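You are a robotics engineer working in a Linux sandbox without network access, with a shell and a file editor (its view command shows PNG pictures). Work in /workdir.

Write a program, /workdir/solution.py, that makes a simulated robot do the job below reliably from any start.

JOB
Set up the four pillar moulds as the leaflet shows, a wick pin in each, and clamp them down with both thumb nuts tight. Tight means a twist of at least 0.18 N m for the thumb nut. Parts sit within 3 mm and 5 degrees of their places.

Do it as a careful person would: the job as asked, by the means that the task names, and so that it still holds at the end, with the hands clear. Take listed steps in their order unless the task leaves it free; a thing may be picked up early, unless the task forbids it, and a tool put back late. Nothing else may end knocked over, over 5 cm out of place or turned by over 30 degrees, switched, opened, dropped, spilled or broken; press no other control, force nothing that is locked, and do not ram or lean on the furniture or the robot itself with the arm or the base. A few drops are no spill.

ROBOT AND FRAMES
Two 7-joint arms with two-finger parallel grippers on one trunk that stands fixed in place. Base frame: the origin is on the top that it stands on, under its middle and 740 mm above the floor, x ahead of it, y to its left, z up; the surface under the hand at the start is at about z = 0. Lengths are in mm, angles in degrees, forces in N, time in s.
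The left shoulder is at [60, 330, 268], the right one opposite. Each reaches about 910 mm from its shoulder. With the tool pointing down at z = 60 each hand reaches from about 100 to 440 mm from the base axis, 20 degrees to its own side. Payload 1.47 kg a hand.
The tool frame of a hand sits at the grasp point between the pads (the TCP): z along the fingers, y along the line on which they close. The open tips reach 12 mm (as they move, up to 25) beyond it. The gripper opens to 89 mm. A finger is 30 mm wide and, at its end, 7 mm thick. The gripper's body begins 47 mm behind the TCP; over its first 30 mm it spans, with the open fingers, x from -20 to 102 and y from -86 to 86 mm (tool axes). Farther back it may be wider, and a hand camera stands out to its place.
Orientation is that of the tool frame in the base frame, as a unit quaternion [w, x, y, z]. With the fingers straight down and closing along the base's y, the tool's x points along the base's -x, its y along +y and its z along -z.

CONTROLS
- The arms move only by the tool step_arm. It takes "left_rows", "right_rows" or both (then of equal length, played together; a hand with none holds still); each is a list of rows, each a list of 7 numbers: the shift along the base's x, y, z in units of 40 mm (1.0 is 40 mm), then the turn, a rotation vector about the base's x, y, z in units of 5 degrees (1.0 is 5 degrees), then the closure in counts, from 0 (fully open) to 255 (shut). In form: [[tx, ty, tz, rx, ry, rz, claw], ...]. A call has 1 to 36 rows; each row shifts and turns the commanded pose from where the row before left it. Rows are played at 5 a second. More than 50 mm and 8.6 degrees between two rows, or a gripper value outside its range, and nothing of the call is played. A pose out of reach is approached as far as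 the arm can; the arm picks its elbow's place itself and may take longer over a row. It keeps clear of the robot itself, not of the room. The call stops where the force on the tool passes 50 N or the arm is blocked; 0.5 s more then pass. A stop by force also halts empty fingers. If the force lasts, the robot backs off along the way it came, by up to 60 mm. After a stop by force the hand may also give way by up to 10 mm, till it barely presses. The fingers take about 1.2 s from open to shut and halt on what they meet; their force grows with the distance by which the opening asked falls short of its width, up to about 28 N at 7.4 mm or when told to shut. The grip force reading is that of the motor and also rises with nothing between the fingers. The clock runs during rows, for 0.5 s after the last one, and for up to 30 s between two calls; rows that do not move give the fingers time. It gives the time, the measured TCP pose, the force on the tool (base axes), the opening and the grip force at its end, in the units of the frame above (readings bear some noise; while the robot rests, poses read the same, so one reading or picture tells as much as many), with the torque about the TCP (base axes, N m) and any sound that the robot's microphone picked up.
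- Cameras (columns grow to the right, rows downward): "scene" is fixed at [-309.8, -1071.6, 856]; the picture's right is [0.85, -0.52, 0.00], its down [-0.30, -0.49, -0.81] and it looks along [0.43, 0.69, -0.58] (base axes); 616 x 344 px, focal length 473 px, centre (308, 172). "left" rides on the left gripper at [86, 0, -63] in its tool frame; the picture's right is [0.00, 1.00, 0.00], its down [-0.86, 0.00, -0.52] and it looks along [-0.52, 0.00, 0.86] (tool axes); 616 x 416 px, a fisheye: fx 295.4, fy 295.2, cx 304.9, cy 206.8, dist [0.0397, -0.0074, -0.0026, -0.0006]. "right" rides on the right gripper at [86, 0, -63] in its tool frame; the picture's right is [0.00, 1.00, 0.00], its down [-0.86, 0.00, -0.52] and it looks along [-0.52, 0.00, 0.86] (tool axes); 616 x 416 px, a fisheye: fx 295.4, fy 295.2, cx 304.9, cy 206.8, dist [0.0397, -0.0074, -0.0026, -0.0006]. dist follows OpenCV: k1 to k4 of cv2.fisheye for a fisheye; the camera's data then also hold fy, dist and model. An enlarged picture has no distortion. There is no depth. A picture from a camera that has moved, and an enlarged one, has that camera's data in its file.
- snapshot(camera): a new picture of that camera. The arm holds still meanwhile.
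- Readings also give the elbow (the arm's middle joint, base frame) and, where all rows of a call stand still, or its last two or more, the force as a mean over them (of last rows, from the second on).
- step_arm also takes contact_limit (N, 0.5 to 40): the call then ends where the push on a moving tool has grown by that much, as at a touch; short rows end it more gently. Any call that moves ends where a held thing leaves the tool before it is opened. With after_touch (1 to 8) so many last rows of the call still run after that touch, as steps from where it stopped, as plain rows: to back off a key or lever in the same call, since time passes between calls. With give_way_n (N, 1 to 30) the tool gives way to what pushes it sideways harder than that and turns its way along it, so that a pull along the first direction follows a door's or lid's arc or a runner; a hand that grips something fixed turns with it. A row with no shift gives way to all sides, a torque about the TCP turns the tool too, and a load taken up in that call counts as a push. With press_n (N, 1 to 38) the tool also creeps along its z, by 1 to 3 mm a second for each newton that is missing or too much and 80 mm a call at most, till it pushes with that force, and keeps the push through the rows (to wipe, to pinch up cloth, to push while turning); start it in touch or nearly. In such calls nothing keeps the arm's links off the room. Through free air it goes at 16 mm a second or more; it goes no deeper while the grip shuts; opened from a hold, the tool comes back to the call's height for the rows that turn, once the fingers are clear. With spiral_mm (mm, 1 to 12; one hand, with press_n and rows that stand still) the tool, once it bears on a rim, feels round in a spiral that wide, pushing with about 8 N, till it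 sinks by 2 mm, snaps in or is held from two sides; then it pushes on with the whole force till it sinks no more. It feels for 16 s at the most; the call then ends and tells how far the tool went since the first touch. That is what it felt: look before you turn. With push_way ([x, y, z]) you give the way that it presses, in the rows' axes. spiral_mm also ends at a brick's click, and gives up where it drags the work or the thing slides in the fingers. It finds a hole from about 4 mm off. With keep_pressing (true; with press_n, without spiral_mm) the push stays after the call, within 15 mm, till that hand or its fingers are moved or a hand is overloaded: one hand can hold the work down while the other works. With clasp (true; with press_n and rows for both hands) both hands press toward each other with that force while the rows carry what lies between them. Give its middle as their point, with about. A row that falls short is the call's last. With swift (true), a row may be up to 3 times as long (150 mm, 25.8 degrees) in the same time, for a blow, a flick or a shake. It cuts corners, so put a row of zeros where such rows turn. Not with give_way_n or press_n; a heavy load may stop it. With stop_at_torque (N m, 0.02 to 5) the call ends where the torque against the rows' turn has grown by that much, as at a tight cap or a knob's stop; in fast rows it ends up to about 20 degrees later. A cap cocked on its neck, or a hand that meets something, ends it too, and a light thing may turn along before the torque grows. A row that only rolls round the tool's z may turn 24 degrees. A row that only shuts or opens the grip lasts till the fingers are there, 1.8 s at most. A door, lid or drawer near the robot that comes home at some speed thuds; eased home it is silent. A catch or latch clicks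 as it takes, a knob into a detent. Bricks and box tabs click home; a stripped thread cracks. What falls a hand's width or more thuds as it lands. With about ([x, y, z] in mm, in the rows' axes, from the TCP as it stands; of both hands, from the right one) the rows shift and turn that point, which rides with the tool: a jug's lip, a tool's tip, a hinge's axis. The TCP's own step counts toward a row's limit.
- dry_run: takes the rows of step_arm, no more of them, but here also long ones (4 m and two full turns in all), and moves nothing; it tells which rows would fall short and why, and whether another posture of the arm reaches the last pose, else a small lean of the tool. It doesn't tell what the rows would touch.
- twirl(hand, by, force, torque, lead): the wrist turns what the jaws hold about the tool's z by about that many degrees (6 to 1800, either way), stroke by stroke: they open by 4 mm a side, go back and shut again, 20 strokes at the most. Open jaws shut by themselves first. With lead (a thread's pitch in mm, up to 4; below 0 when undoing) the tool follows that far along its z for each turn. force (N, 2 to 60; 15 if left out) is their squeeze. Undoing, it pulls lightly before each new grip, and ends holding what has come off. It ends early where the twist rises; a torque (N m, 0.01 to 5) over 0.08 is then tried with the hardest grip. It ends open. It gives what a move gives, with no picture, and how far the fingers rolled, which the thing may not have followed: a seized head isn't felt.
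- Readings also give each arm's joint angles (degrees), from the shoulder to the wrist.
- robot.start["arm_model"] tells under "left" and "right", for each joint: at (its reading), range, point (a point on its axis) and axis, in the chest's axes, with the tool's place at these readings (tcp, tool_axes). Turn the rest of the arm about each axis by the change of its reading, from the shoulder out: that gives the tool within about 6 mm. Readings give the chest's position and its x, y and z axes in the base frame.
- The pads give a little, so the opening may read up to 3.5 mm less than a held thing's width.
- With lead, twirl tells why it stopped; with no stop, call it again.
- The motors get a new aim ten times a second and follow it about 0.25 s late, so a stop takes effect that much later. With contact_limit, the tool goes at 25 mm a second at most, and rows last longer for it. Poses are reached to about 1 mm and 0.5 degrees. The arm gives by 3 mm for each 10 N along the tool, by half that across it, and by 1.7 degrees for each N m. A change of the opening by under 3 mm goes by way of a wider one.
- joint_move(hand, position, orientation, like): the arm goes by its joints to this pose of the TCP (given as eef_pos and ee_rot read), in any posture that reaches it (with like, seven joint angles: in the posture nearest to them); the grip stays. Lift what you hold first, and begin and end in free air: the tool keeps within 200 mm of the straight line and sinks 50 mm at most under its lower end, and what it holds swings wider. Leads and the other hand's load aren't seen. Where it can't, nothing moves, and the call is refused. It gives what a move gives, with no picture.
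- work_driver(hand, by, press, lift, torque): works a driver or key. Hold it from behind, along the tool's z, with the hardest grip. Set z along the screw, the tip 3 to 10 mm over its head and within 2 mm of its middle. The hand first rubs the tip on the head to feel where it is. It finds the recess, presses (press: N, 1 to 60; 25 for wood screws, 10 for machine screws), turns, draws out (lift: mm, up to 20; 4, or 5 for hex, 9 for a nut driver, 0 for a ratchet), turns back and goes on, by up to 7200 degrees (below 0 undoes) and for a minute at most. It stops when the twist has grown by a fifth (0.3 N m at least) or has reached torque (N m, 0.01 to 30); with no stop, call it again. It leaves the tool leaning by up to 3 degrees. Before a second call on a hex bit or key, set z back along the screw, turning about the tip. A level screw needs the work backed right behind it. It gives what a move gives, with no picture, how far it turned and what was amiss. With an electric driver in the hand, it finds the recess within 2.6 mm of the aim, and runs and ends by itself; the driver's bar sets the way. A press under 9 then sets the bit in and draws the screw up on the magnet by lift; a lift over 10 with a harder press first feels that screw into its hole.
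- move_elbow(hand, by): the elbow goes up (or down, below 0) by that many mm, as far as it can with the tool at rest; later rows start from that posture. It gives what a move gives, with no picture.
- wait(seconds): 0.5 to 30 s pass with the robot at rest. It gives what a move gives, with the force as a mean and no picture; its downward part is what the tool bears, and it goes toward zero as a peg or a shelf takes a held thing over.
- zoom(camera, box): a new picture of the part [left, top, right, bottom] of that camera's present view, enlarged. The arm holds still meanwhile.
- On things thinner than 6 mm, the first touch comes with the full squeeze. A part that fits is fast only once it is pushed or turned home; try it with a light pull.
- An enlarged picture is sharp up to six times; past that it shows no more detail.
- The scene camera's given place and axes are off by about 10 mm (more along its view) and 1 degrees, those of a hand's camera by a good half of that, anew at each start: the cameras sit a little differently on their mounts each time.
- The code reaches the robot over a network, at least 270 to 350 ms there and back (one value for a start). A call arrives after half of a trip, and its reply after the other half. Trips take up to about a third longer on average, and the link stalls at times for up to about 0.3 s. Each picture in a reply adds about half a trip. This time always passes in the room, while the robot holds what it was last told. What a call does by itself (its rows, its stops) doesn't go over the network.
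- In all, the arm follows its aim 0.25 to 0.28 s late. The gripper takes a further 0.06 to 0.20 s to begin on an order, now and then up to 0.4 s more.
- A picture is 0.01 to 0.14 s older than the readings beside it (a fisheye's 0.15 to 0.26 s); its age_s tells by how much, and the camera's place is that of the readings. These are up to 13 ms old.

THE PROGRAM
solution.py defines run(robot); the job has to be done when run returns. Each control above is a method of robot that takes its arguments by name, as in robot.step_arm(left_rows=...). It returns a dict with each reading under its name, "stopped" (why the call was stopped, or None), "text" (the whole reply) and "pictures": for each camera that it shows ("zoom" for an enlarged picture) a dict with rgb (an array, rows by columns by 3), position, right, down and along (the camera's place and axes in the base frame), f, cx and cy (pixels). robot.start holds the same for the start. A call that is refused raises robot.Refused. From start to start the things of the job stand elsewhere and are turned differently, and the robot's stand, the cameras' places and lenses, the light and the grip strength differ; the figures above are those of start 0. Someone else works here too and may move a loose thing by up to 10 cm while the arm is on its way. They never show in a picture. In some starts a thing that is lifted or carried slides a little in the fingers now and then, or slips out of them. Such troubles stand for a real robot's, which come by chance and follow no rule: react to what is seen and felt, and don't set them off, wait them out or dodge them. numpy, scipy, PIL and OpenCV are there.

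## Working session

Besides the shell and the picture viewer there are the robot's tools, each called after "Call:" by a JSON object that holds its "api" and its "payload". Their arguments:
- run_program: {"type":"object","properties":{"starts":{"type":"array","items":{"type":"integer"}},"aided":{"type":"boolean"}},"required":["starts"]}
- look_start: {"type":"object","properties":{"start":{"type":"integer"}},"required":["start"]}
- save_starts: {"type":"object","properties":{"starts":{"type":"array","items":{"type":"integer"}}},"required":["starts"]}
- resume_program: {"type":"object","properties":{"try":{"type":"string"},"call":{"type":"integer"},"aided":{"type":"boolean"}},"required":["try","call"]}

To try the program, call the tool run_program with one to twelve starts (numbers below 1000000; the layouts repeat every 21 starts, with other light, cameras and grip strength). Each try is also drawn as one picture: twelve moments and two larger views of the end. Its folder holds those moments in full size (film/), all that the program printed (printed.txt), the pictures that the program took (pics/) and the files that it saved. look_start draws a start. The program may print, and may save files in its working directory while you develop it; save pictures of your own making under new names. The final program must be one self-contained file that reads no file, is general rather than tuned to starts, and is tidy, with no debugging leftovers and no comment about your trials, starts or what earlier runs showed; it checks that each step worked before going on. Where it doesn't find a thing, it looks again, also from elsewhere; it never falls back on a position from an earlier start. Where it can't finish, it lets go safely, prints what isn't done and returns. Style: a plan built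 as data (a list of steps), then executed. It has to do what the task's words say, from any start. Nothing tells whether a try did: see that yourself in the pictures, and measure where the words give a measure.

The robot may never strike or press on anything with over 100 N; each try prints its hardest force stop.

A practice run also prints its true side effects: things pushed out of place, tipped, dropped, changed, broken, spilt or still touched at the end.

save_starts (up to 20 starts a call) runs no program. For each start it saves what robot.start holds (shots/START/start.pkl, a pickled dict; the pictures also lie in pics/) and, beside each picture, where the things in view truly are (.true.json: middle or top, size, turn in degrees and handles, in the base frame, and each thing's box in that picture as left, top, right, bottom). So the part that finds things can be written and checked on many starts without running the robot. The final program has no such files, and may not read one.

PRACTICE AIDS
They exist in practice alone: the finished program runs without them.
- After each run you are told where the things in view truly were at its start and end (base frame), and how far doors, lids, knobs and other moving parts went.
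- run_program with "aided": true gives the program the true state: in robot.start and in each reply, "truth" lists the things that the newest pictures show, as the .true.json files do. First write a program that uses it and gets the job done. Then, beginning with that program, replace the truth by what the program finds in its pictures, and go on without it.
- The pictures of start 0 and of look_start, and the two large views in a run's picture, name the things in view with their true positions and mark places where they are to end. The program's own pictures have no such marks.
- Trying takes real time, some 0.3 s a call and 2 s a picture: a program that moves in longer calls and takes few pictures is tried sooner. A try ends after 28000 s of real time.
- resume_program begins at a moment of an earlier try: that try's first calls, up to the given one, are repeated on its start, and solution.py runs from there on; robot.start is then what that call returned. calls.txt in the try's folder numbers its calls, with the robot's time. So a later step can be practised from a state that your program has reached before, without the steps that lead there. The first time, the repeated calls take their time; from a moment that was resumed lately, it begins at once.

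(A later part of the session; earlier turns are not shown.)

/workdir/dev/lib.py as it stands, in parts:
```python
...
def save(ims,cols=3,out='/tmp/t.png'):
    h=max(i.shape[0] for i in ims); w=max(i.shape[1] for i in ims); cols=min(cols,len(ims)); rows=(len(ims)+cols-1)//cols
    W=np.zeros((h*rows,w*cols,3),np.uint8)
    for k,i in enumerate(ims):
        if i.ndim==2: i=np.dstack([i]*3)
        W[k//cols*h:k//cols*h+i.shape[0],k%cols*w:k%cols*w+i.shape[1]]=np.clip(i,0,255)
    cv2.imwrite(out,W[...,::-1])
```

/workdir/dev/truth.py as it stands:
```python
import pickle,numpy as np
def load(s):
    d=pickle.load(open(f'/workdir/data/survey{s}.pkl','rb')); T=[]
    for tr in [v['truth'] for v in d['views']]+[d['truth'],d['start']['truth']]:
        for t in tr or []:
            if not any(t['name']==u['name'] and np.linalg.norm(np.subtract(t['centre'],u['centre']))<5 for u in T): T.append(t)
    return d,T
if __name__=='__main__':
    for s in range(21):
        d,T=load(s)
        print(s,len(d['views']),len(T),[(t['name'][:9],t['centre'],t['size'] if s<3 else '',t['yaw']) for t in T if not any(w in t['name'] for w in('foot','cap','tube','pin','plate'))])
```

```bash
cd /workdir; cat src/a_geometry.py src/b_kit.py src/c_hand.py
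```

```text
"""Set up the pillar mould kit: feet, wick pins, tubes, caps, clamp bar and thumb nuts.

The hand cameras survey the table and calibrate themselves on the coloured parts.
The leaflet's steps are then laid out as a plan and carried out one by one; each
part is found again just before it is gripped, measured in the hand, set in by
touch and checked in a picture.  Lengths are in mm and angles in degrees.
"""
from dataclasses import dataclass, field

import cv2
import numpy as np
from scipy import ndimage
from scipy.optimize import least_squares
from scipy.spatial.transform import Rotation

# ------------------------------------------------------------------ geometry

UP = np.array([0.0, 0.0, 1.0])
POINTING_DOWN = np.diag([-1.0, 1.0, -1.0])


def turn(vector):
    """Rotation matrix of a rotation vector in degrees."""
    return cv2.Rodrigues(np.radians(np.asarray(vector, float)))[0]


def turn_y(angle):
    c, s = np.cos(np.radians(angle)), np.sin(np.radians(angle))
    return np.array([[c, 0, s], [0, 1, 0], [-s, 0, c]])


def turn_z(angle):
    c, s = np.cos(np.radians(angle)), np.sin(np.radians(angle))
    return np.array([[c, -s, 0], [s, c, 0], [0, 0, 1]])


def turn_between(start, end):
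    """Rotation vector (degrees, base axes) that takes one orientation to another."""
    return Rotation.from_matrix(end @ start.T).as_rotvec(degrees=True)


def heading(vector):
    return float(np.degrees(np.arctan2(vector[1], vector[0])))


def wrap(angle):
    return (angle + 180) % 360 - 180


def unit(vector):
    return vector / np.maximum(np.linalg.norm(vector, axis=-1, keepdims=True), 1e-9)


def apart(a, b):
    """Distance between two points as seen from above."""
    return float(np.hypot(a[0] - b[0], a[1] - b[1]))


@dataclass
class Pose:
    """A frame: its origin and its axes (as columns)."""
    at: np.ndarray
    axes: np.ndarray = field(default_factory=lambda: np.eye(3))

    def __post_init__(self):
        self.at = np.array(self.at, float)

    def __matmul__(self, other):
        return Pose(self.apply(other.at), self.axes @ other.axes)

    def apply(self, points):
        return np.asarray(points, float) @ self.axes.T + self.at

    def inverse(self):
        return Pose(-self.at @ self.axes, self.axes.T)

    def shifted(self, by):
        return Pose(self.at + by, self.axes)

    def nudged(self, change):
        """Shifted by change[:3] and turned about its origin by change[3:]."""
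        return Pose(self.at + change[:3], turn(change[3:]) @ self.axes)

    @property
    def yaw(self):
        return heading(self.axes[:, 0])

    @property
    def lean(self):
        """Angle of its z from the vertical."""
        return float(np.degrees(np.arccos(np.clip(self.axes[2, 2], -1, 1))))


# ------------------------------------------------------------------- the kit

COLOURS = ("red", "yellow", "green", "blue")
RING_RADIUS = dict(zip(COLOURS, (29.0, 26.0, 23.0, 20.0)))     # feet and caps
TUBE_RADIUS = dict(zip(COLOURS, (24.0, 21.0, 18.0, 15.0)))
RECESS_AT = dict(zip(COLOURS, (-100.0, -27.0, 41.0, 105.0)))   # along the plate
HEIGHT = {"foot": 20.0, "pin": 100.0, "tube": 90.0, "cap": 14.0, "bar": 14.0, "nut": 16.0, "plate": 12.0}
PLATE_HALF = (165.0, 45.0)
BAR_HALF = (160.0, 8.0)
STUD_AT, STUD_RADIUS, STUD_TOP = 150.0, 4.0, 140.0
RECESS_PLAY = 0.5
PIN_RADIUS, DISC_RADIUS, DISC_HEIGHT = 2.5, 11.0, 4.0
TUBE_WALL = 2.0
HOLE_RADIUS = 4.5
NUT_RADIUS = 16.0


class Shape:
    """The edges of a part in its own frame, whose origin is the middle of its underside.

    An edge is a row of points, each with its tangent and the normals of the two
    faces that meet there.  `channel` and `sign` tell how the part stands out.
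    """

    def __init__(self, channel="grey", sign=0):
        self.channel, self.sign = channel, sign
        self.samples = np.zeros((0, 4, 3))
        self.inner = np.zeros(0, bool)
        self.walls = []

    def add(self, points, tangents, face_a, face_b, inner=False):
        rows = np.stack(np.broadcast_arrays(points, tangents, face_a, face_b), axis=1)
        self.samples = np.concatenate([self.samples, rows])
        self.inner = np.concatenate([self.inner, np.full(len(rows), inner)])
        return self

    def circle(self, radius, z, face=1, hole=False, inner=False, x=0.0, count=64):
        angle = (np.arange(count) + 0.5) * 2 * np.pi / count
        out = np.column_stack([np.cos(angle), np.sin(angle), np.zeros(count)])
        return self.add(out * radius + [x, 0, z], np.cross(UP, out), face * UP, -out if hole else out, inner or hole)

    def wall(self, radius, low, high, x=0.0, count=10):
        self.walls.append((radius, np.linspace(low, high, count + 2)[1:-1], x))
        return self

    def cylinder(self, radius, low, high, count=4):
        return self.circle(radius, high).circle(radius, low, -1).wall(radius, low, high, count=count)

    def box(self, half_x, half_y, height, spacing):
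        half, eye = np.array([half_x, half_y, height / 2]), np.eye(3)
        for along in range(3):
            a, b = (along + 1) % 3, (along + 2) % 3
            count = max(4, int(2 * half[along] / spacing))
            row = np.outer(np.linspace(-1, 1, count + 2)[1:-1] * half[along], eye[along]) + UP * height / 2
            for face_a in (eye[a], -eye[a]):
                for face_b in (eye[b], -eye[b]):
                    self.add(row + (face_a + face_b) * half, eye[along], face_a, face_b)
        return self

    def seen_from(self, eye):
        """Points, tangents, outward directions and contrast signs of the edges that show."""
        points, tangents, face_a, face_b = self.samples.transpose(1, 0, 2)
        front_a, front_b = (np.sum((eye - points) * face, axis=1) > 0 for face in (face_a, face_b))
        shown = np.where(self.inner, front_a, front_a != front_b)
        rows = [(points[shown], tangents[shown], (face_a + face_b)[shown], np.where(self.inner, 0, self.sign)[shown])]
        for radius, heights, x in self.walls:
            distance = np.hypot(eye[0] - x, eye[1])
            for side in (-1, 1) if distance > 1.3 * radius else ():
                angle = np.arctan2(eye[1], eye[0] - x) + side * np.arccos(radius / distance)
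                out = np.tile([np.cos(angle), np.sin(angle), 0], (len(heights), 1))
                rows.append((out * radius + np.outer(heights, UP) + [x, 0, 0], np.tile(UP, (len(heights), 1)),
                             out, np.full(len(heights), self.sign)))
        return [np.concatenate(column) for column in zip(*rows)]


def shape_of(kind, colour=None):
    height = HEIGHT[kind]
    if kind in ("foot", "cap"):
        return Shape(colour, 1).cylinder(RING_RADIUS[colour], 0, height)
    if kind == "tube":
        radius = TUBE_RADIUS[colour]
        return (Shape().circle(radius, height, inner=True, count=48).circle(radius - TUBE_WALL, height, hole=True)
                .circle(radius, 0, -1, count=48).wall(radius, 0, height, count=14))
    if kind == "pin":
        return (Shape().circle(DISC_RADIUS, DISC_HEIGHT, count=40).circle(DISC_RADIUS, 0, -1, count=40)
                .wall(PIN_RADIUS, DISC_HEIGHT, height - 8, count=20))
    if kind == "nut":
        return Shape("light", -1).cylinder(NUT_RADIUS, 0, height, count=2)
    if kind == "bar":
        shape = Shape().box(*BAR_HALF, height, spacing=8)
        for x in (-STUD_AT, STUD_AT):
            shape.circle(HOLE_RADIUS, height, hole=True, x=x, count=16)
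        return shape
    shape = Shape("light", -1).box(*PLATE_HALF, height, spacing=6)
    for colour in COLOURS:
        shape.circle(RING_RADIUS[colour] + RECESS_PLAY, height, hole=True, x=RECESS_AT[colour], count=32)
    return shape


@dataclass(eq=False)
class Part:
    kind: str
    colour: str = None       # for a tube: the colour of the foot that it fits
    pose: Pose = None
    placed: bool = False

    def __post_init__(self):
        self.shape = shape_of(self.kind, self.colour)

    def __str__(self):
        return f"{self.colour} {self.kind}" if self.colour else self.kind

    @property
    def height(self):
        return HEIGHT[self.kind]

    @property
    def radius(self):
        """Half the width at which the fingers hold it."""
        if self.kind in ("foot", "cap"):
            return RING_RADIUS[self.colour]
        if self.kind == "tube":
            return TUBE_RADIUS[self.colour]
        return {"pin": PIN_RADIUS, "nut": NUT_RADIUS, "bar": BAR_HALF[1], "plate": PLATE_HALF[1]}[self.kind]


# ---------------------------------------------------------- the hand's shape

CAMERA_ON_TOOL = Pose([86, 0, -63], np.array([[0, -0.8561, -0.5168], [1, 0, 0], [0, -0.5168, 0.8561]]))
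FULL_OPENING = 89.0


def tip_reach(opening):
    """How far the finger tips stand beyond the TCP."""
    return float(np.sqrt(55.0 ** 2 - (opening / 2 - 9.7) ** 2) - 29.9)


def finger_hulls(opening):
    """Corner points of the convex pieces of both fingers, in the tool frame."""
    gap, tip = opening / 2, tip_reach(opening)
    knuckle = (np.interp(opening, [0, 47, 89], [52, 72, 86]), np.interp(opening, [0, 47, 89], [-36, -46, -63]))
    pad = [(15, gap, tip), (15, gap + 7.5, tip), (15, gap, tip - 33), (15, gap + 13, tip - 33)]
    links = [(15, gap + 1, tip - 33), (15, gap + 15, tip - 33), (15, min(gap + 2, 30), -46), (9, *knuckle),
             (9, knuckle[0] - 4, knuckle[1] + 8), (9, 50, knuckle[1] - 22)]
    return [np.array([(sx * x, sy * y, z) for x, y, z in piece for sx in (-1, 1)])
            for piece in (pad, links) for sy in (-1, 1)]


def slab(*levels):
    """Corner points of a convex piece, given as (z, x from, x to, half width in y) at some levels."""
    return np.array([(x, sy * y, z) for z, x0, x1, y in levels for x in (x0, x1) for sy in (-1, 1)], float)


PALM_HULL = slab((-45, -21, 21, 51), (-100, -24, 24, 51), (-145, -24, 24, 43))
BODY_HULLS = [PALM_HULL,
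              slab((-45, -22, 22, 25), (-100, -32, 32, 20), (-145, -37, 37, 18)),
              slab((-76, -57, -30, 15), (-113, -57, -30, 15)),                      # connector box
              slab((-59, 88, 94, 15), (-72, 70, 103, 15), (-93, 80, 100, 15)),      # camera
              slab((-80, 74, 80, 6), (-108, 30, 50, 6), (-120, 30, 34, 6)),         # its stalk
              slab((-145, -38, 38, 50), (-200, -45, 45, 50))]                       # wrist
```

```bash
cd /workdir; cat src/d_vision.py; cat dev/lib.py; cat /tmp/g.py
```

```text
# ------------------------------------------------- pictures and edge fitting

CHANNELS = {"red": (1, -0.5, -0.5), "yellow": (0.5, 0.5, -1), "green": (-0.7, 1.4, -0.7), "blue": (-0.5, -0.5, 1),
            "light": (0.33, 0.34, 0.33)}
SHIFT_X, SHIFT_Y, SHIFT_Z, TURN_X, TURN_Y, TURN_Z = np.eye(6)


class Mount:
    """What is learnt about a hand's camera: how it sits (shift and turn), and its arm's offset."""

    def __init__(self):
        self.error = np.zeros(9)


class View:
    """A picture of a hand camera, with its place and the pixels that the fingers hide."""

    def __init__(self, picture, mount, opening=FULL_OPENING):
        self.mount = mount
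        self.rgb = picture["rgb"]
        axes = np.column_stack([picture[name] for name in ("right", "down", "along")])
        self.given = Pose(picture["position"], Rotation.from_matrix(axes).as_matrix())
        self.focal = np.array([picture["f"], picture.get("fy", picture["f"])])
        self.centre = np.array([picture["cx"], picture["cy"]])
        self.distortion = picture.get("dist") if picture.get("model") == "fisheye" else None
        self.open_pixels = self.mask_hand(opening)

    @property
    def eye(self):
        error = self.mount.error
        return (self.given @ Pose(error[:3], turn(error[3:6]))).shifted(error[6:])

    @property
    def tool(self):
        return (self.given @ CAMERA_ON_TOOL.inverse()).shifted(self.mount.error[6:])

    def project(self, points):
        eye = self.eye
        local = (points - eye.at) @ eye.axes
        if self.distortion is None:
            return self.centre + self.focal * local[..., :2] / np.maximum(local[..., 2:], 1e-3)
        radius = np.hypot(local[..., :1], local[..., 1:2]) + 1e-9
        angle = np.arctan2(radius, local[..., 2:])
        bent = angle * np.polyval([*self.distortion[::-1], 1], np.minimum(angle, 1.3) ** 2)
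        return self.centre + self.focal * local[..., :2] * bent / radius

    def mask_hand(self, opening):
        rows, columns = self.rgb.shape[:2]
        mask = np.zeros((rows, columns), np.uint8)
        mask[3:-3, 3:-3] = 1
        if self.distortion is not None:
            v, u = np.mgrid[:rows, :columns]
            mask[np.hypot(u - self.centre[0], v - self.centre[1]) > 1.07 * self.focal[0]] = 0
        for hull in finger_hulls(opening) + [PALM_HULL]:
            grown = hull + 1.5 * np.sign(hull - hull.mean(axis=0))
            pixels = np.clip(self.project(self.tool.apply(grown)), -5000, 5000).astype(np.int32)
            cv2.fillConvexPoly(mask, cv2.convexHull(pixels), 0)
        return mask

    def sample(self, image, pixels, smooth=True):
        flat = np.clip(pixels, -9, 2000).astype(np.float32).reshape(len(pixels), -1, 2)
        values = cv2.remap(image, flat, None, cv2.INTER_LINEAR if smooth else cv2.INTER_NEAREST)
        return values.reshape(pixels.shape[:-1] + image.shape[2:])

    def shows(self, pixels):
        return self.sample(self.open_pixels, pixels, smooth=False) > 0


def hidden_by(solids, eye, points):
    """Which points lie behind one of the upright cylinders (x, y, radius, top)."""
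    hidden = np.zeros(len(points), bool)
    ray = eye - points
    for x, y, radius, top in solids:
        to_axis = np.array([x, y]) - points[:, :2]
        nearest = np.sum(to_axis * ray[:, :2], axis=1) / (np.sum(ray[:, :2] ** 2, axis=1) + 1e-9)
        below_top = (top - points[:, 2]) / np.maximum(ray[:, 2], 1e-3)
        share = np.clip(np.minimum(nearest, below_top), 0, 1)
        hidden |= (below_top > 0) & (np.linalg.norm(to_axis - share[:, None] * ray[:, :2], axis=1) < radius)
    return hidden


class Scan:
    """The edge strength along short lines across a shape's edges, as one view shows them."""

    def __init__(self, view, shape, pose, reach, solids=()):
        self.view, eye = view, view.eye
        points, tangents, outward, signs = shape.seen_from(pose.inverse().apply(eye.at))
        world = pose.apply(points)
        pixels = view.project(world)
        keep = view.shows(pixels) & ~hidden_by(solids, eye.at, world) if len(points) else np.zeros(0, bool)
        self.count = int(keep.sum())
        self.share = self.count / max(len(points), 1)
        if self.count < 8:
            self.count = 0
            return
        self.points, world, self.pixels, signs = points[keep], world[keep], pixels[keep], signs[keep]
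        along = unit(view.project(world + 0.1 * tangents[keep] @ pose.axes.T) - self.pixels)
        across = along[:, ::-1] * [1, -1]
        out = view.project(world + 0.1 * outward[keep] @ pose.axes.T) - self.pixels
        self.across = across * np.where(np.sum(across * out, axis=1) < 0, -1, 1)[:, None]
        self.scale = float(np.median(np.linalg.norm(world - eye.at, axis=1)) / view.focal[0])    # mm a pixel
        steps = int(2 * reach / self.scale) + 8
        self.offsets = np.arange(-steps, steps + 1) * 0.5
        lines = self.pixels[:, None] + self.offsets[:, None] * self.across[:, None]
        width = np.clip(0.5 / self.scale, 0.7, 2.5)
        rgb = np.mean([view.sample(view.rgb, lines + side * width * along[:, None]) for side in (-1, 0, 1)], axis=0)
        blur = np.clip(0.35 / self.scale, 1.3, 3.0)
        slope = ndimage.gaussian_filter1d(rgb, blur, axis=1, order=1, mode="nearest") * blur
        if shape.channel == "grey":
            strength = np.sqrt(np.mean(slope ** 2, axis=2))
        else:
            slope = slope @ CHANNELS[shape.channel]
            strength = np.where(signs[:, None] == 0, np.abs(slope), np.maximum(-signs[:, None] * slope, 0))
        self.strength = strength / (0.012 * (rgb.mean(axis=(1, 2))[:, None] + 40)) * view.shows(lines)

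    def misfit(self, pose, found):
        """Distances (mm) from the shape's edges at this pose to the found ones."""
        moved = self.view.project(pose.apply(self.points)) - self.pixels
        return (np.sum(moved * self.across, axis=1) - found) * self.scale

    def gradient(self, pose, freedoms):
        return np.column_stack([self.misfit(pose.nudged(0.1 * freedom), 0) / 0.1 for freedom in freedoms])

    def votes(self, shifts, coarseness):
        """Summed support for each row of edge shifts (mm)."""
        support = self.strength / (self.strength + 2.5)
        support = ndimage.maximum_filter1d(support, 1 + 2 * int(coarseness / self.scale), axis=1)
        column = np.rint(2 * shifts / self.scale).astype(int) + len(self.offsets) // 2
        return support[np.arange(self.count), np.clip(column, 0, len(self.offsets) - 1)].sum(axis=1)

    def peaks(self, spread):
        """Offset (pixels) and weight of the clearest edge near each point."""
        middle = self.strength[:, 1:-1]
        is_peak = (middle >= self.strength[:, :-2]) & (middle > self.strength[:, 2:])
        nearness = np.exp(-0.5 * (self.offsets[1:-1] / max(spread / self.scale, 1.2)) ** 2)
        best = np.argmax(is_peak * np.sqrt(middle) * nearness, axis=1) + 1
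        left, top, right = (self.strength[np.arange(self.count), best + k] for k in (-1, 0, 1))
        found = self.offsets[best] + 0.25 * np.clip((right - left) / np.maximum(2 * top - left - right, 1e-6), -1, 1)
        return found, np.clip(top - 0.7, 0, 1) * is_peak[np.arange(self.count), best - 1]


@dataclass
class Fit:
    pose: Pose
    quality: float = 0.0     # share of the edges in view that were found where they belong
    points: int = 0
    scans: tuple = ()


def fit(shape, pose, views, freedoms, spans, solids=()):
    """Move a shape till its edges lie on those in the views.

    `freedoms` are the ways in which it may move (rows for Pose.nudged) and `spans` how far it
    is searched along each; a span of 0 leaves that freedom to the final, local adjustment.
    """
    freedoms, spans = np.array(freedoms, float), np.array(spans, float)
    size = np.abs(shape.samples[:, 0]).max()
    lever = np.linalg.norm(freedoms[:, :3], axis=1) + np.radians(np.linalg.norm(freedoms[:, 3:], axis=1)) * size

    def scans_at(reach):
        return [scan for scan in (Scan(view, shape, pose, reach, solids) for view in views) if scan.count]

    while (spans * lever).max() > 0.6:
        scans = scans_at(np.linalg.norm(spans * lever))
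        if not scans:
            return Fit(pose)
        cells = 8 if np.count_nonzero(spans) < 3 else 5
        grid = np.stack(np.meshgrid(*[np.linspace(-span, span, 2 * cells + 1 if span else 1) for span in spans]), -1)
        grid = grid.reshape(-1, len(spans))
        coarseness = (spans * lever).max() / cells
        votes = sum(scan.votes(grid @ scan.gradient(pose, freedoms).T, coarseness) for scan in scans)
        pose = pose.nudged(grid[np.argmax(votes - 1e-3 * np.abs(grid).sum(axis=1))] @ freedoms)
        spans = spans * 0.35
    for spread in (0.7, 0.5, 0.35, 0.25):
        scans = scans_at(1.5)
        if not scans:
            return Fit(pose)
        found = [scan.peaks(spread) for scan in scans]
        gradient = np.vstack([scan.gradient(pose, freedoms) for scan in scans])
        gap = np.concatenate([offset * scan.scale for scan, (offset, _) in zip(scans, found)])
        blur = np.concatenate([np.full(scan.count, max(spread, 0.6 * scan.scale)) for scan in scans])
        clarity = np.concatenate([weight for _, weight in found])
        change = np.zeros(len(freedoms))
        for _ in range(4):
            weight = clarity / (blur ** 2 + (gap - gradient @ change) ** 2) ** 2 * blur ** 2
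            change = np.linalg.solve(gradient.T * weight @ gradient + 0.3 * np.diag(lever ** 2), gradient.T * weight @ gap)
        pose = pose.nudged(change @ freedoms)
    close = np.abs(gap - gradient @ change) < np.maximum(0.5, 1.7 * blur)
    return Fit(pose, float(np.mean(clarity * close)), len(gap), scans)


def calibrate(mounts, sightings):
    """Adjust the camera mounts and the places of upright parts together.

    `sightings` pairs each part with the scans in which it was found.
    """
    rows = [(index, scan, *scan.peaks(max(0.5, 1.2 * scan.scale)))
            for index, (_, scans) in enumerate(sightings) for scan in scans]
    prior = np.tile([4, 4, 4, 0.6, 0.6, 0.6, 0.5, 0.5, 0.5], len(mounts))
    starts = [part.pose for part, _ in sightings]

    def unpack(values):
        for mount, error in zip(mounts, values[:len(prior)].reshape(-1, 9)):
            mount.error = error.copy()
        return [start.shifted([*shift, 0]) for start, shift in zip(starts, values[len(prior):].reshape(-1, 2))]

    def misfit(values):
        poses = unpack(values)
        gaps = [scan.misfit(poses[index], found) * clarity / (0.25 + 0.4 * scan.scale)
                for index, scan, found, clarity in rows]
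        gaps = np.concatenate(gaps)
        return np.concatenate([0.3 * np.sign(gaps) * np.sqrt(np.log1p(gaps ** 2)), values[:len(prior)] / prior])

    first = np.concatenate([mount.error for mount in mounts] + [np.zeros(2 * len(sightings))])
    solution = least_squares(lambda step: misfit(first + step - 1), np.ones(len(first)), diff_step=1e-3, max_nfev=8)
    for (part, _), pose in zip(sightings, unpack(first + solution.x - 1)):
        part.pose = pose


import glob,sys,os,pickle,time
os.environ.setdefault('OMP_NUM_THREADS','1')
for f in sorted(glob.glob('/workdir/src/*.py')): exec(compile(open(f).read(),f,'exec'))
sys.path.insert(0,'/workdir/dev')
from truth import load
np.set_printoptions(precision=2,suppress=True,linewidth=170)
def overlay(view,items,scale=1):
    im=cv2.resize(view.rgb,None,fx=scale,fy=scale,interpolation=cv2.INTER_CUBIC).copy()
    m=cv2.resize(view.open_pixels,None,fx=scale,fy=scale,interpolation=cv2.INTER_NEAREST)
    cv2.drawContours(im,cv2.findContours(m,cv2.RETR_LIST,cv2.CHAIN_APPROX_NONE)[0],-1,(0,255,255),1)
    for shape,pose in items:
        P=shape.seen_from(pose.inverse().apply(view.eye.at))[0]
        for u,v in (view.project(pose.apply(P))+.5)*scale-.5:
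            if 0<=u<im.shape[1] and 0<=v<im.shape[0]: cv2.circle(im,(int(round(u)),int(round(v))),1,(255,0,255),-1)
    return im
def save(ims,cols=3,out='/tmp/t.png'):
    h=max(i.shape[0] for i in ims); w=max(i.shape[1] for i in ims); cols=min(cols,len(ims)); rows=(len(ims)+cols-1)//cols
    W=np.zeros((h*rows,w*cols,3),np.uint8)
    for k,i in enumerate(ims):
        if i.ndim==2: i=np.dstack([i]*3)
        W[k//cols*h:k//cols*h+i.shape[0],k%cols*w:k%cols*w+i.shape[1]]=np.clip(i,0,255)
    cv2.imwrite(out,W[...,::-1])
import sys; sys.path.insert(0,'/workdir/dev')
from lib import *
for s in range(0,8):
    t0=time.time()
    d,T=load(s); mounts={'left':Mount(),'right':Mount()}
    views=[View(v['pic'],mounts[v['hand']]) for v in d['views']]
    parts=[(Part(t['name'].split()[-1],t['name'].split()[0],Pose([*t['centre'][:2],0])),t) for t in T if t['name'].split()[-1] in('foot','cap')]
    for span in (12,3,1.5):
        S=[]
        for p,t in parts:
            sc=[]
            for v in views:
                f=fit(p.shape,p.pose,[v],[SHIFT_X,SHIFT_Y],[span,span])
                if f.quality>0.7 and f.scans[0].share>0.8 and f.scans[0].scale<1.9: sc+=f.scans
            S.append((p,sc))
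        calibrate(list(mounts.values()),S)
    E=np.array([p.pose.at[:2]-t['centre'][:2] for p,t in parts])
    print(s,sum(len(x[1]) for x in S),mounts['left'].error,mounts['right'].error,'err',E.mean(0),E.std(0),round(time.time()-t0,1))
    if s==1: save([overlay(v,[(p.shape,p.pose) for p,_ in parts],1.5) for v in views[1:4]+views[9:10]],2)
```

```bash
cd /workdir; cat dev/mini.py dev/kin1.py dev/truth.py; cat solution.py
```

```text
import numpy as np, cv2
from scipy.spatial.transform import Rotation as Rot
def R_of(q): return Rot.from_quat([q[1],q[2],q[3],q[0]]).as_matrix()
def q_of(R):
    q=Rot.from_matrix(R).as_quat(); return [float(q[3]),float(q[0]),float(q[1]),float(q[2])]
DOWN=np.diag([-1.,1,-1])
def Rz(a): return Rot.from_euler('z',a,degrees=True).as_matrix()
def Ry(a): return Rot.from_euler('y',a,degrees=True).as_matrix()
def project(p,X):
    d=np.asarray(X,float)-p['position']; v=np.stack([d@p['right'],d@p['down'],d@p['along']],-1)
    if p.get('model')=='fisheye':
        r=np.hypot(v[...,0],v[...,1]); t=np.arctan2(r,v[...,2]); k=p['dist']
        td=t*(1+k[0]*t**2+k[1]*t**4+k[2]*t**6+k[3]*t**8); s=td/np.maximum(r,1e-9)
        return np.stack([p['cx']+p['f']*v[...,0]*s,p['cy']+p['fy']*v[...,1]*s],-1)
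    return np.stack([p['cx']+p['f']*v[...,0]/v[...,2],p['cy']+p['f']*v[...,1]/v[...,2]],-1)
class M:
    def __init__(s,robot):
        s.r=robot; s.last=robot.start; s.claw={'left':0,'right':0}
        if 'left_eef_pos' not in s.last: s.last=robot.wait(seconds=0.5)
    def pos(s,h): return np.array(s.last[h+'_eef_pos'])
    def R(s,h): return R_of(s.last[h+'_ee_rot'])
    def go(s,h,p,R=None,claw=None,step=40,**kw):
        if claw is not None: s.claw[h]=claw
        d=np.array(p,float)-s.pos(h); rv=np.zeros(3) if R is None else Rot.from_matrix(R@s.R(h).T).as_rotvec(degrees=True)
        n=int(max(1,np.ceil(np.linalg.norm(d)/step),np.ceil(np.linalg.norm(rv)/8)))
        rows=[[*(d/n/40),*(rv/n/5),s.claw[h]]]*n
        for i in range(0,n,36):
            s.last=s.r.step_arm(**{h+'_rows':rows[i:i+36]},**kw)
            if s.last['stopped']: print('STOP',s.last['stopped']); break
        return s.last
    def zoom_at(s,h,X,half):
        p=s.r.snapshot(camera=h)['pictures'][h]
        u=project(p,X)
        return s.r.zoom(camera=h,box=[int(u[0]-half),int(u[1]-half),int(u[0]+half),int(u[1]+half)])['pictures']['zoom']
def ry(a):
    c,s=np.cos(a),np.sin(a); return np.array([[c,0,s],[0,1,0],[-s,0,c]])
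def rz(a):
    c,s=np.cos(a),np.sin(a); return np.array([[c,-s,0],[s,c,0],[0,0,1]])
SH={'left':np.array([60,330,268.]),'right':np.array([60,-330,268.])}
SG={'left':np.array([-1,1,-1,1,-1,1,-1.]),'right':np.array([1,1,1,1,1,1,1.])}
RANGE=np.array([[-175.0, 175.0], [-116.0, 118.0], [-175.0, 175.0], [-3.0, 181.0], [-175.0, 175.0], [-95.0, 178.0], [-175.0, 175.0]])
UP=np.array([52.5,0,293.]); FO=np.array([-77.5,0,342.5]); HA=np.array([-76,0,246.8]); R0=np.diag([-1.,-1,1])
def fk(h,q):
    q=np.radians(q)*SG[h]
    R3=rz(q[0])@ry(q[1])@rz(q[2]); E=SH[h]+R3@UP; R4=R3@ry(q[3]); W=E+R4@FO; R6=R4@rz(q[4])@ry(q[5])
    return W+R6@HA,R6@rz(q[6])@R0,E,W
def ik(h,p,R,q7):
    R6=R@R0.T@rz(-np.radians(q7)*SG[h][6]); W=p-R6@HA-SH[h]; d=np.linalg.norm(W); L1=np.linalg.norm(UP); L2=np.linalg.norm(FO)
    c=(d*d-L1*L1-L2*L2)/(2*L1*L2)
    if abs(c)>1: return []
    q4=np.arccos(c)+np.arctan2(UP[0],UP[2])-np.arctan2(FO[0],FO[2])
    u3=(UP+ry(q4)@FO)/d; a3=ry(q4)[:,2]; u=W/d; a6=R6[:,1]
    cb=a3@u3; e3=a3-cb*u3; sb=np.linalg.norm(e3); e3/=sb
    e1=a6-(a6@u)*u; n=np.linalg.norm(e1); e1/=n; e2=np.cross(u,e1)
    c=-cb*(a6@u)/(sb*n)
    if abs(c)>1: return []
    out=[]
    for s in(1,-1):
        e=c*e1+s*np.sqrt(1-c*c)*e2
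        R3=np.c_[u,e,np.cross(u,e)]@np.c_[u3,e3,np.cross(u3,e3)].T
        M_=(R3@ry(q4)).T@R6; q5=np.arctan2(-M_[0,1],M_[1,1]); q6=np.arctan2(-M_[2,0],M_[2,2])
        for t in(1,-1):
            q=np.degrees([np.arctan2(t*R3[1,2],t*R3[0,2]),t*np.arccos(R3[2,2]),np.arctan2(t*R3[2,1],-t*R3[2,0]),q4,q5,q6,0])*SG[h]; q[6]=q7
            if np.all(q>RANGE[:,0]+1) and np.all(q<RANGE[:,1]-1): out.append(q)
    return out
def postures(h,p,R):
    out=[]
    for q7 in range(-165,166,5):
        for q in ik(h,np.array(p,float),R,q7):
            if abs(q[2])<100 and fk(h,q)[2][2]>330:
                out.append((abs(q[2])+abs(q[4])+3*max(0,q[3]-172)+0.3*max(0,abs(q[6])-140),q))
    out.sort(key=lambda t:t[0]); return [q for _,q in out]
def jump(m,h,p,R):
    qs=postures(h,p,R)
    m.last=m.r.joint_move(hand=h,position=[float(v) for v in p],orientation=q_of(R),like=[float(v) for v in qs[0]])
    if m.last['stopped']: print('JSTOP',m.last['stopped'])
    return qs[0]
import pickle,numpy as np
def load(s):
    d=pickle.load(open(f'/workdir/data/survey{s}.pkl','rb')); T=[]
    for tr in [v['truth'] for v in d['views']]+[d['truth'],d['start']['truth']]:
        for t in tr or []:
            if not any(t['name']==u['name'] and np.linalg.norm(np.subtract(t['centre'],u['centre']))<5 for u in T): T.append(t)
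    return d,T
if __name__=='__main__':
    for s in range(21):
        d,T=load(s)
        print(s,len(d['views']),len(T),[(t['name'][:9],t['centre'],t['size'] if s<3 else '',t['yaw']) for t in T if not any(w in t['name'] for w in('foot','cap','tube','pin','plate'))])
import numpy as np, cv2
from scipy.spatial.transform import Rotation as Rot
def R_of(q): return Rot.from_quat([q[1],q[2],q[3],q[0]]).as_matrix()
def q_of(R):
    q=Rot.from_matrix(R).as_quat(); return [float(q[3]),float(q[0]),float(q[1]),float(q[2])]
DOWN=np.diag([-1.,1,-1])
def Rz(a): return Rot.from_euler('z',a,degrees=True).as_matrix()
def Ry(a): return Rot.from_euler('y',a,degrees=True).as_matrix()
def project(p,X):
    d=np.asarray(X,float)-p['position']; v=np.stack([d@p['right'],d@p['down'],d@p['along']],-1)
    if p.get('model')=='fisheye':
        r=np.hypot(v[...,0],v[...,1]); t=np.arctan2(r,v[...,2]); k=p['dist']
        td=t*(1+k[0]*t**2+k[1]*t**4+k[2]*t**6+k[3]*t**8); s=td/np.maximum(r,1e-9)
        return np.stack([p['cx']+p['f']*v[...,0]*s,p['cy']+p['fy']*v[...,1]*s],-1)
    return np.stack([p['cx']+p['f']*v[...,0]/v[...,2],p['cy']+p['f']*v[...,1]/v[...,2]],-1)
class M:
    def __init__(s,robot):
        s.r=robot; s.last=robot.start; s.claw={'left':0,'right':0}
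        if 'left_eef_pos' not in s.last: s.last=robot.wait(seconds=0.5)
    def pos(s,h): return np.array(s.last[h+'_eef_pos'])
    def R(s,h): return R_of(s.last[h+'_ee_rot'])
    def go(s,h,p,R=None,claw=None,step=40,**kw):
        if claw is not None: s.claw[h]=claw
        d=np.array(p,float)-s.pos(h); rv=np.zeros(3) if R is None else Rot.from_matrix(R@s.R(h).T).as_rotvec(degrees=True)
        n=int(max(1,np.ceil(np.linalg.norm(d)/step),np.ceil(np.linalg.norm(rv)/8)))
        rows=[[*(d/n/40),*(rv/n/5),s.claw[h]]]*n
        for i in range(0,n,36):
            s.last=s.r.step_arm(**{h+'_rows':rows[i:i+36]},**kw)
            if s.last['stopped']: print('STOP',s.last['stopped']); break
        return s.last
    def zoom_at(s,h,X,half):
        p=s.r.snapshot(camera=h)['pictures'][h]
        u=project(p,X)
        return s.r.zoom(camera=h,box=[int(u[0]-half),int(u[1]-half),int(u[0]+half),int(u[1]+half)])['pictures']['zoom']
def ry(a):
    c,s=np.cos(a),np.sin(a); return np.array([[c,0,s],[0,1,0],[-s,0,c]])
def rz(a):
    c,s=np.cos(a),np.sin(a); return np.array([[c,-s,0],[s,c,0],[0,0,1]])
SH={'left':np.array([60,330,268.]),'right':np.array([60,-330,268.])}
SG={'left':np.array([-1,1,-1,1,-1,1,-1.]),'right':np.array([1,1,1,1,1,1,1.])}
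RANGE=np.array([[-175.0, 175.0], [-116.0, 118.0], [-175.0, 175.0], [-3.0, 181.0], [-175.0, 175.0], [-95.0, 178.0], [-175.0, 175.0]])
UP=np.array([52.5,0,293.]); FO=np.array([-77.5,0,342.5]); HA=np.array([-76,0,246.8]); R0=np.diag([-1.,-1,1])
def fk(h,q):
    q=np.radians(q)*SG[h]
    R3=rz(q[0])@ry(q[1])@rz(q[2]); E=SH[h]+R3@UP; R4=R3@ry(q[3]); W=E+R4@FO; R6=R4@rz(q[4])@ry(q[5])
    return W+R6@HA,R6@rz(q[6])@R0,E,W
def ik(h,p,R,q7):
    R6=R@R0.T@rz(-np.radians(q7)*SG[h][6]); W=p-R6@HA-SH[h]; d=np.linalg.norm(W); L1=np.linalg.norm(UP); L2=np.linalg.norm(FO)
    c=(d*d-L1*L1-L2*L2)/(2*L1*L2)
    if abs(c)>1: return []
    q4=np.arccos(c)+np.arctan2(UP[0],UP[2])-np.arctan2(FO[0],FO[2])
    u3=(UP+ry(q4)@FO)/d; a3=ry(q4)[:,2]; u=W/d; a6=R6[:,1]
    cb=a3@u3; e3=a3-cb*u3; sb=np.linalg.norm(e3); e3/=sb
    e1=a6-(a6@u)*u; n=np.linalg.norm(e1); e1/=n; e2=np.cross(u,e1)
    c=-cb*(a6@u)/(sb*n)
    if abs(c)>1: return []
    out=[]
    for s in(1,-1):
        e=c*e1+s*np.sqrt(1-c*c)*e2
        R3=np.c_[u,e,np.cross(u,e)]@np.c_[u3,e3,np.cross(u3,e3)].T
        M_=(R3@ry(q4)).T@R6; q5=np.arctan2(-M_[0,1],M_[1,1]); q6=np.arctan2(-M_[2,0],M_[2,2])
        for t in(1,-1):
            q=np.degrees([np.arctan2(t*R3[1,2],t*R3[0,2]),t*np.arccos(R3[2,2]),np.arctan2(t*R3[2,1],-t*R3[2,0]),q4,q5,q6,0])*SG[h]; q[6]=q7
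            if np.all(q>RANGE[:,0]+1) and np.all(q<RANGE[:,1]-1): out.append(q)
    return out
def postures(h,p,R):
    out=[]
    for q7 in range(-165,166,5):
        for q in ik(h,np.array(p,float),R,q7):
            if abs(q[2])<100 and fk(h,q)[2][2]>330:
                out.append((abs(q[2])+abs(q[4])+3*max(0,q[3]-172)+0.3*max(0,abs(q[6])-140),q))
    out.sort(key=lambda t:t[0]); return [q for _,q in out]
def jump(m,h,p,R):
    qs=postures(h,p,R)
    m.last=m.r.joint_move(hand=h,position=[float(v) for v in p],orientation=q_of(R),like=[float(v) for v in qs[0]])
    if m.last['stopped']: print('JSTOP',m.last['stopped'])
    return qs[0]
import pickle,time
np.set_printoptions(precision=2,suppress=True,linewidth=150)
def run(robot):
    m=M(robot); out=[]
    def cam(h,c,yaw,tilt,half=130):
        R=Rz(yaw)@Ry(31.1-tilt)@DOWN; jump(m,h,np.array(c)-R@np.array([86,0,-63.]),R)
    def shot(h,half,tag):
        z=robot.zoom(camera=h,box=[305-half,207-half,305+half,207+half])['pictures']['zoom']
        out.append((tag,z,m.pos('left'),m.R('left'),m.last['left_grip_width']))
    jump(m,'left',[330,100,260],Rz(180)@DOWN)
    cam('right',[330,-400,330],90,90)
    shot('right',95,'side')
    jump(m,'left',[330,100,260],Rz(90)@DOWN)
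    shot('right',95,'open')
    for c in (60,120,180,220,255):
        m.last=robot.step_arm(left_rows=[[0,0,0,0,0,0,c]]); print(c,m.last['left_grip_width'],m.last['left_finger_force'],m.last['time'])
        if c in(120,255): shot('right',95,'c%d'%c)
    m.claw['left']=255
    cam('right',[450,-120,180],165,85)
    shot('right',110,'mast')
    jump(m,'right',[300,-500,350],Rz(120)@DOWN)
    tgt=np.array([230,-60,120.])
    m.go('left',tgt); print('go',m.pos('left')-tgt,m.last['time'])
    for i in range(2):
        m.last=robot.step_arm(left_rows=[[0,0,0,0,0,0,255]]); print('still',m.pos('left')-tgt,m.last['time'])
    for i in range(2):
        m.go('left',tgt); print('go',m.pos('left')-tgt,m.last['left_ee_rot'],m.last['time'])
    m.go('left',tgt+[0.5,0,0]); print('go',m.pos('left')-tgt,m.last['time'])
    m.go('left',[230,-60,45]); print('go',m.pos('left'),m.last['time'])
    for c in (255,120,0):
        m.go('left',[230,-60,45],claw=c); m.last=robot.step_arm(left_rows=[[0,0,0,0,0,0,c]]*3)
        m.go('left',[230,-60,0],step=2,contact_limit=4); print('touch',c,m.pos('left'),m.last['left_ft_force'],m.last['time'],m.last['left_grip_width'])
        m.last=robot.wait(seconds=0.5);  print('wait',m.pos('left'),m.last['left_ft_force'],m.last['time'])
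    print(m.last['text'])
    m.go('left',[230,-60,200])
    pickle.dump(out,open('grip.pkl','wb'))
```

View /workdir/start0/pics/000_scene.png

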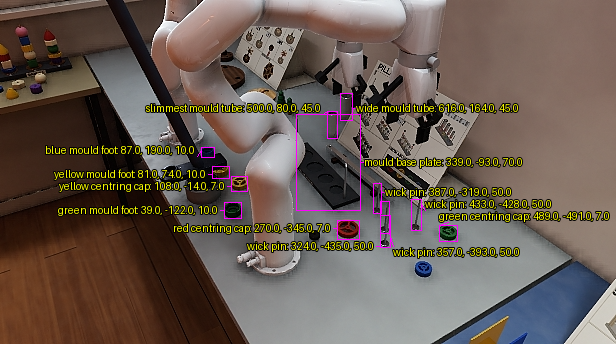

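```bash
cd /workdir; cat > /tmp/a.py <<'E'
import sys; sys.path.insert(0,'/workdir/dev')
from lib import *
s=int(sys.argv[1])
d,T=load(s)
save([v['pic']['rgb'] for v in d['views']],3)
for t in T: print(t['name'],t['centre'],t['size'],t['yaw'])
E
python3 /tmp/a.py 1
```

```text
mould base plate [394.0, 106.0, 70.0] [330.0, 90.0, 140.0] -96.0
red mould foot [454.0, 351.0, 10.0] [58.0, 58.0, 20.0] 176.0
wick pin [389.0, -92.0, 50.0] [22.0, 22.0, 100.0] -90.0
widest mould tube [526.0, 352.0, 45.0] [48.0, 48.0, 90.0] -85.0
red centring cap [292.0, -189.0, 7.0] [58.0, 58.0, 14.0] -53.0
yellow mould foot [213.0, 351.0, 10.0] [52.0, 52.0, 20.0] -87.0
wick pin [424.0, -184.0, 50.0] [22.0, 22.0, 100.0] -59.0
wide mould tube [426.0, 457.0, 45.0] [42.0, 42.0, 90.0] -36.0
yellow centring cap [276.0, 113.0, 7.0] [52.0, 52.0, 14.0] -71.0
green mould foot [366.0, 348.0, 10.0] [46.0, 46.0, 20.0] -36.0
wick pin [503.0, -122.0, 50.0] [22.0, 22.0, 100.0] -119.0
slim mould tube [70.0, 227.0, 45.0] [36.0, 36.0, 90.0] 177.0
green centring cap [262.0, 16.0, 7.0] [46.0, 46.0, 14.0] -146.0
blue mould foot [351.0, 453.0, 10.0] [40.0, 40.0, 20.0] -27.0
wick pin [511.0, -178.0, 50.0] [22.0, 22.0, 100.0] -61.0
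slimmest mould tube [236.0, 184.0, 45.0] [30.0, 30.0, 90.0] 78.0
```

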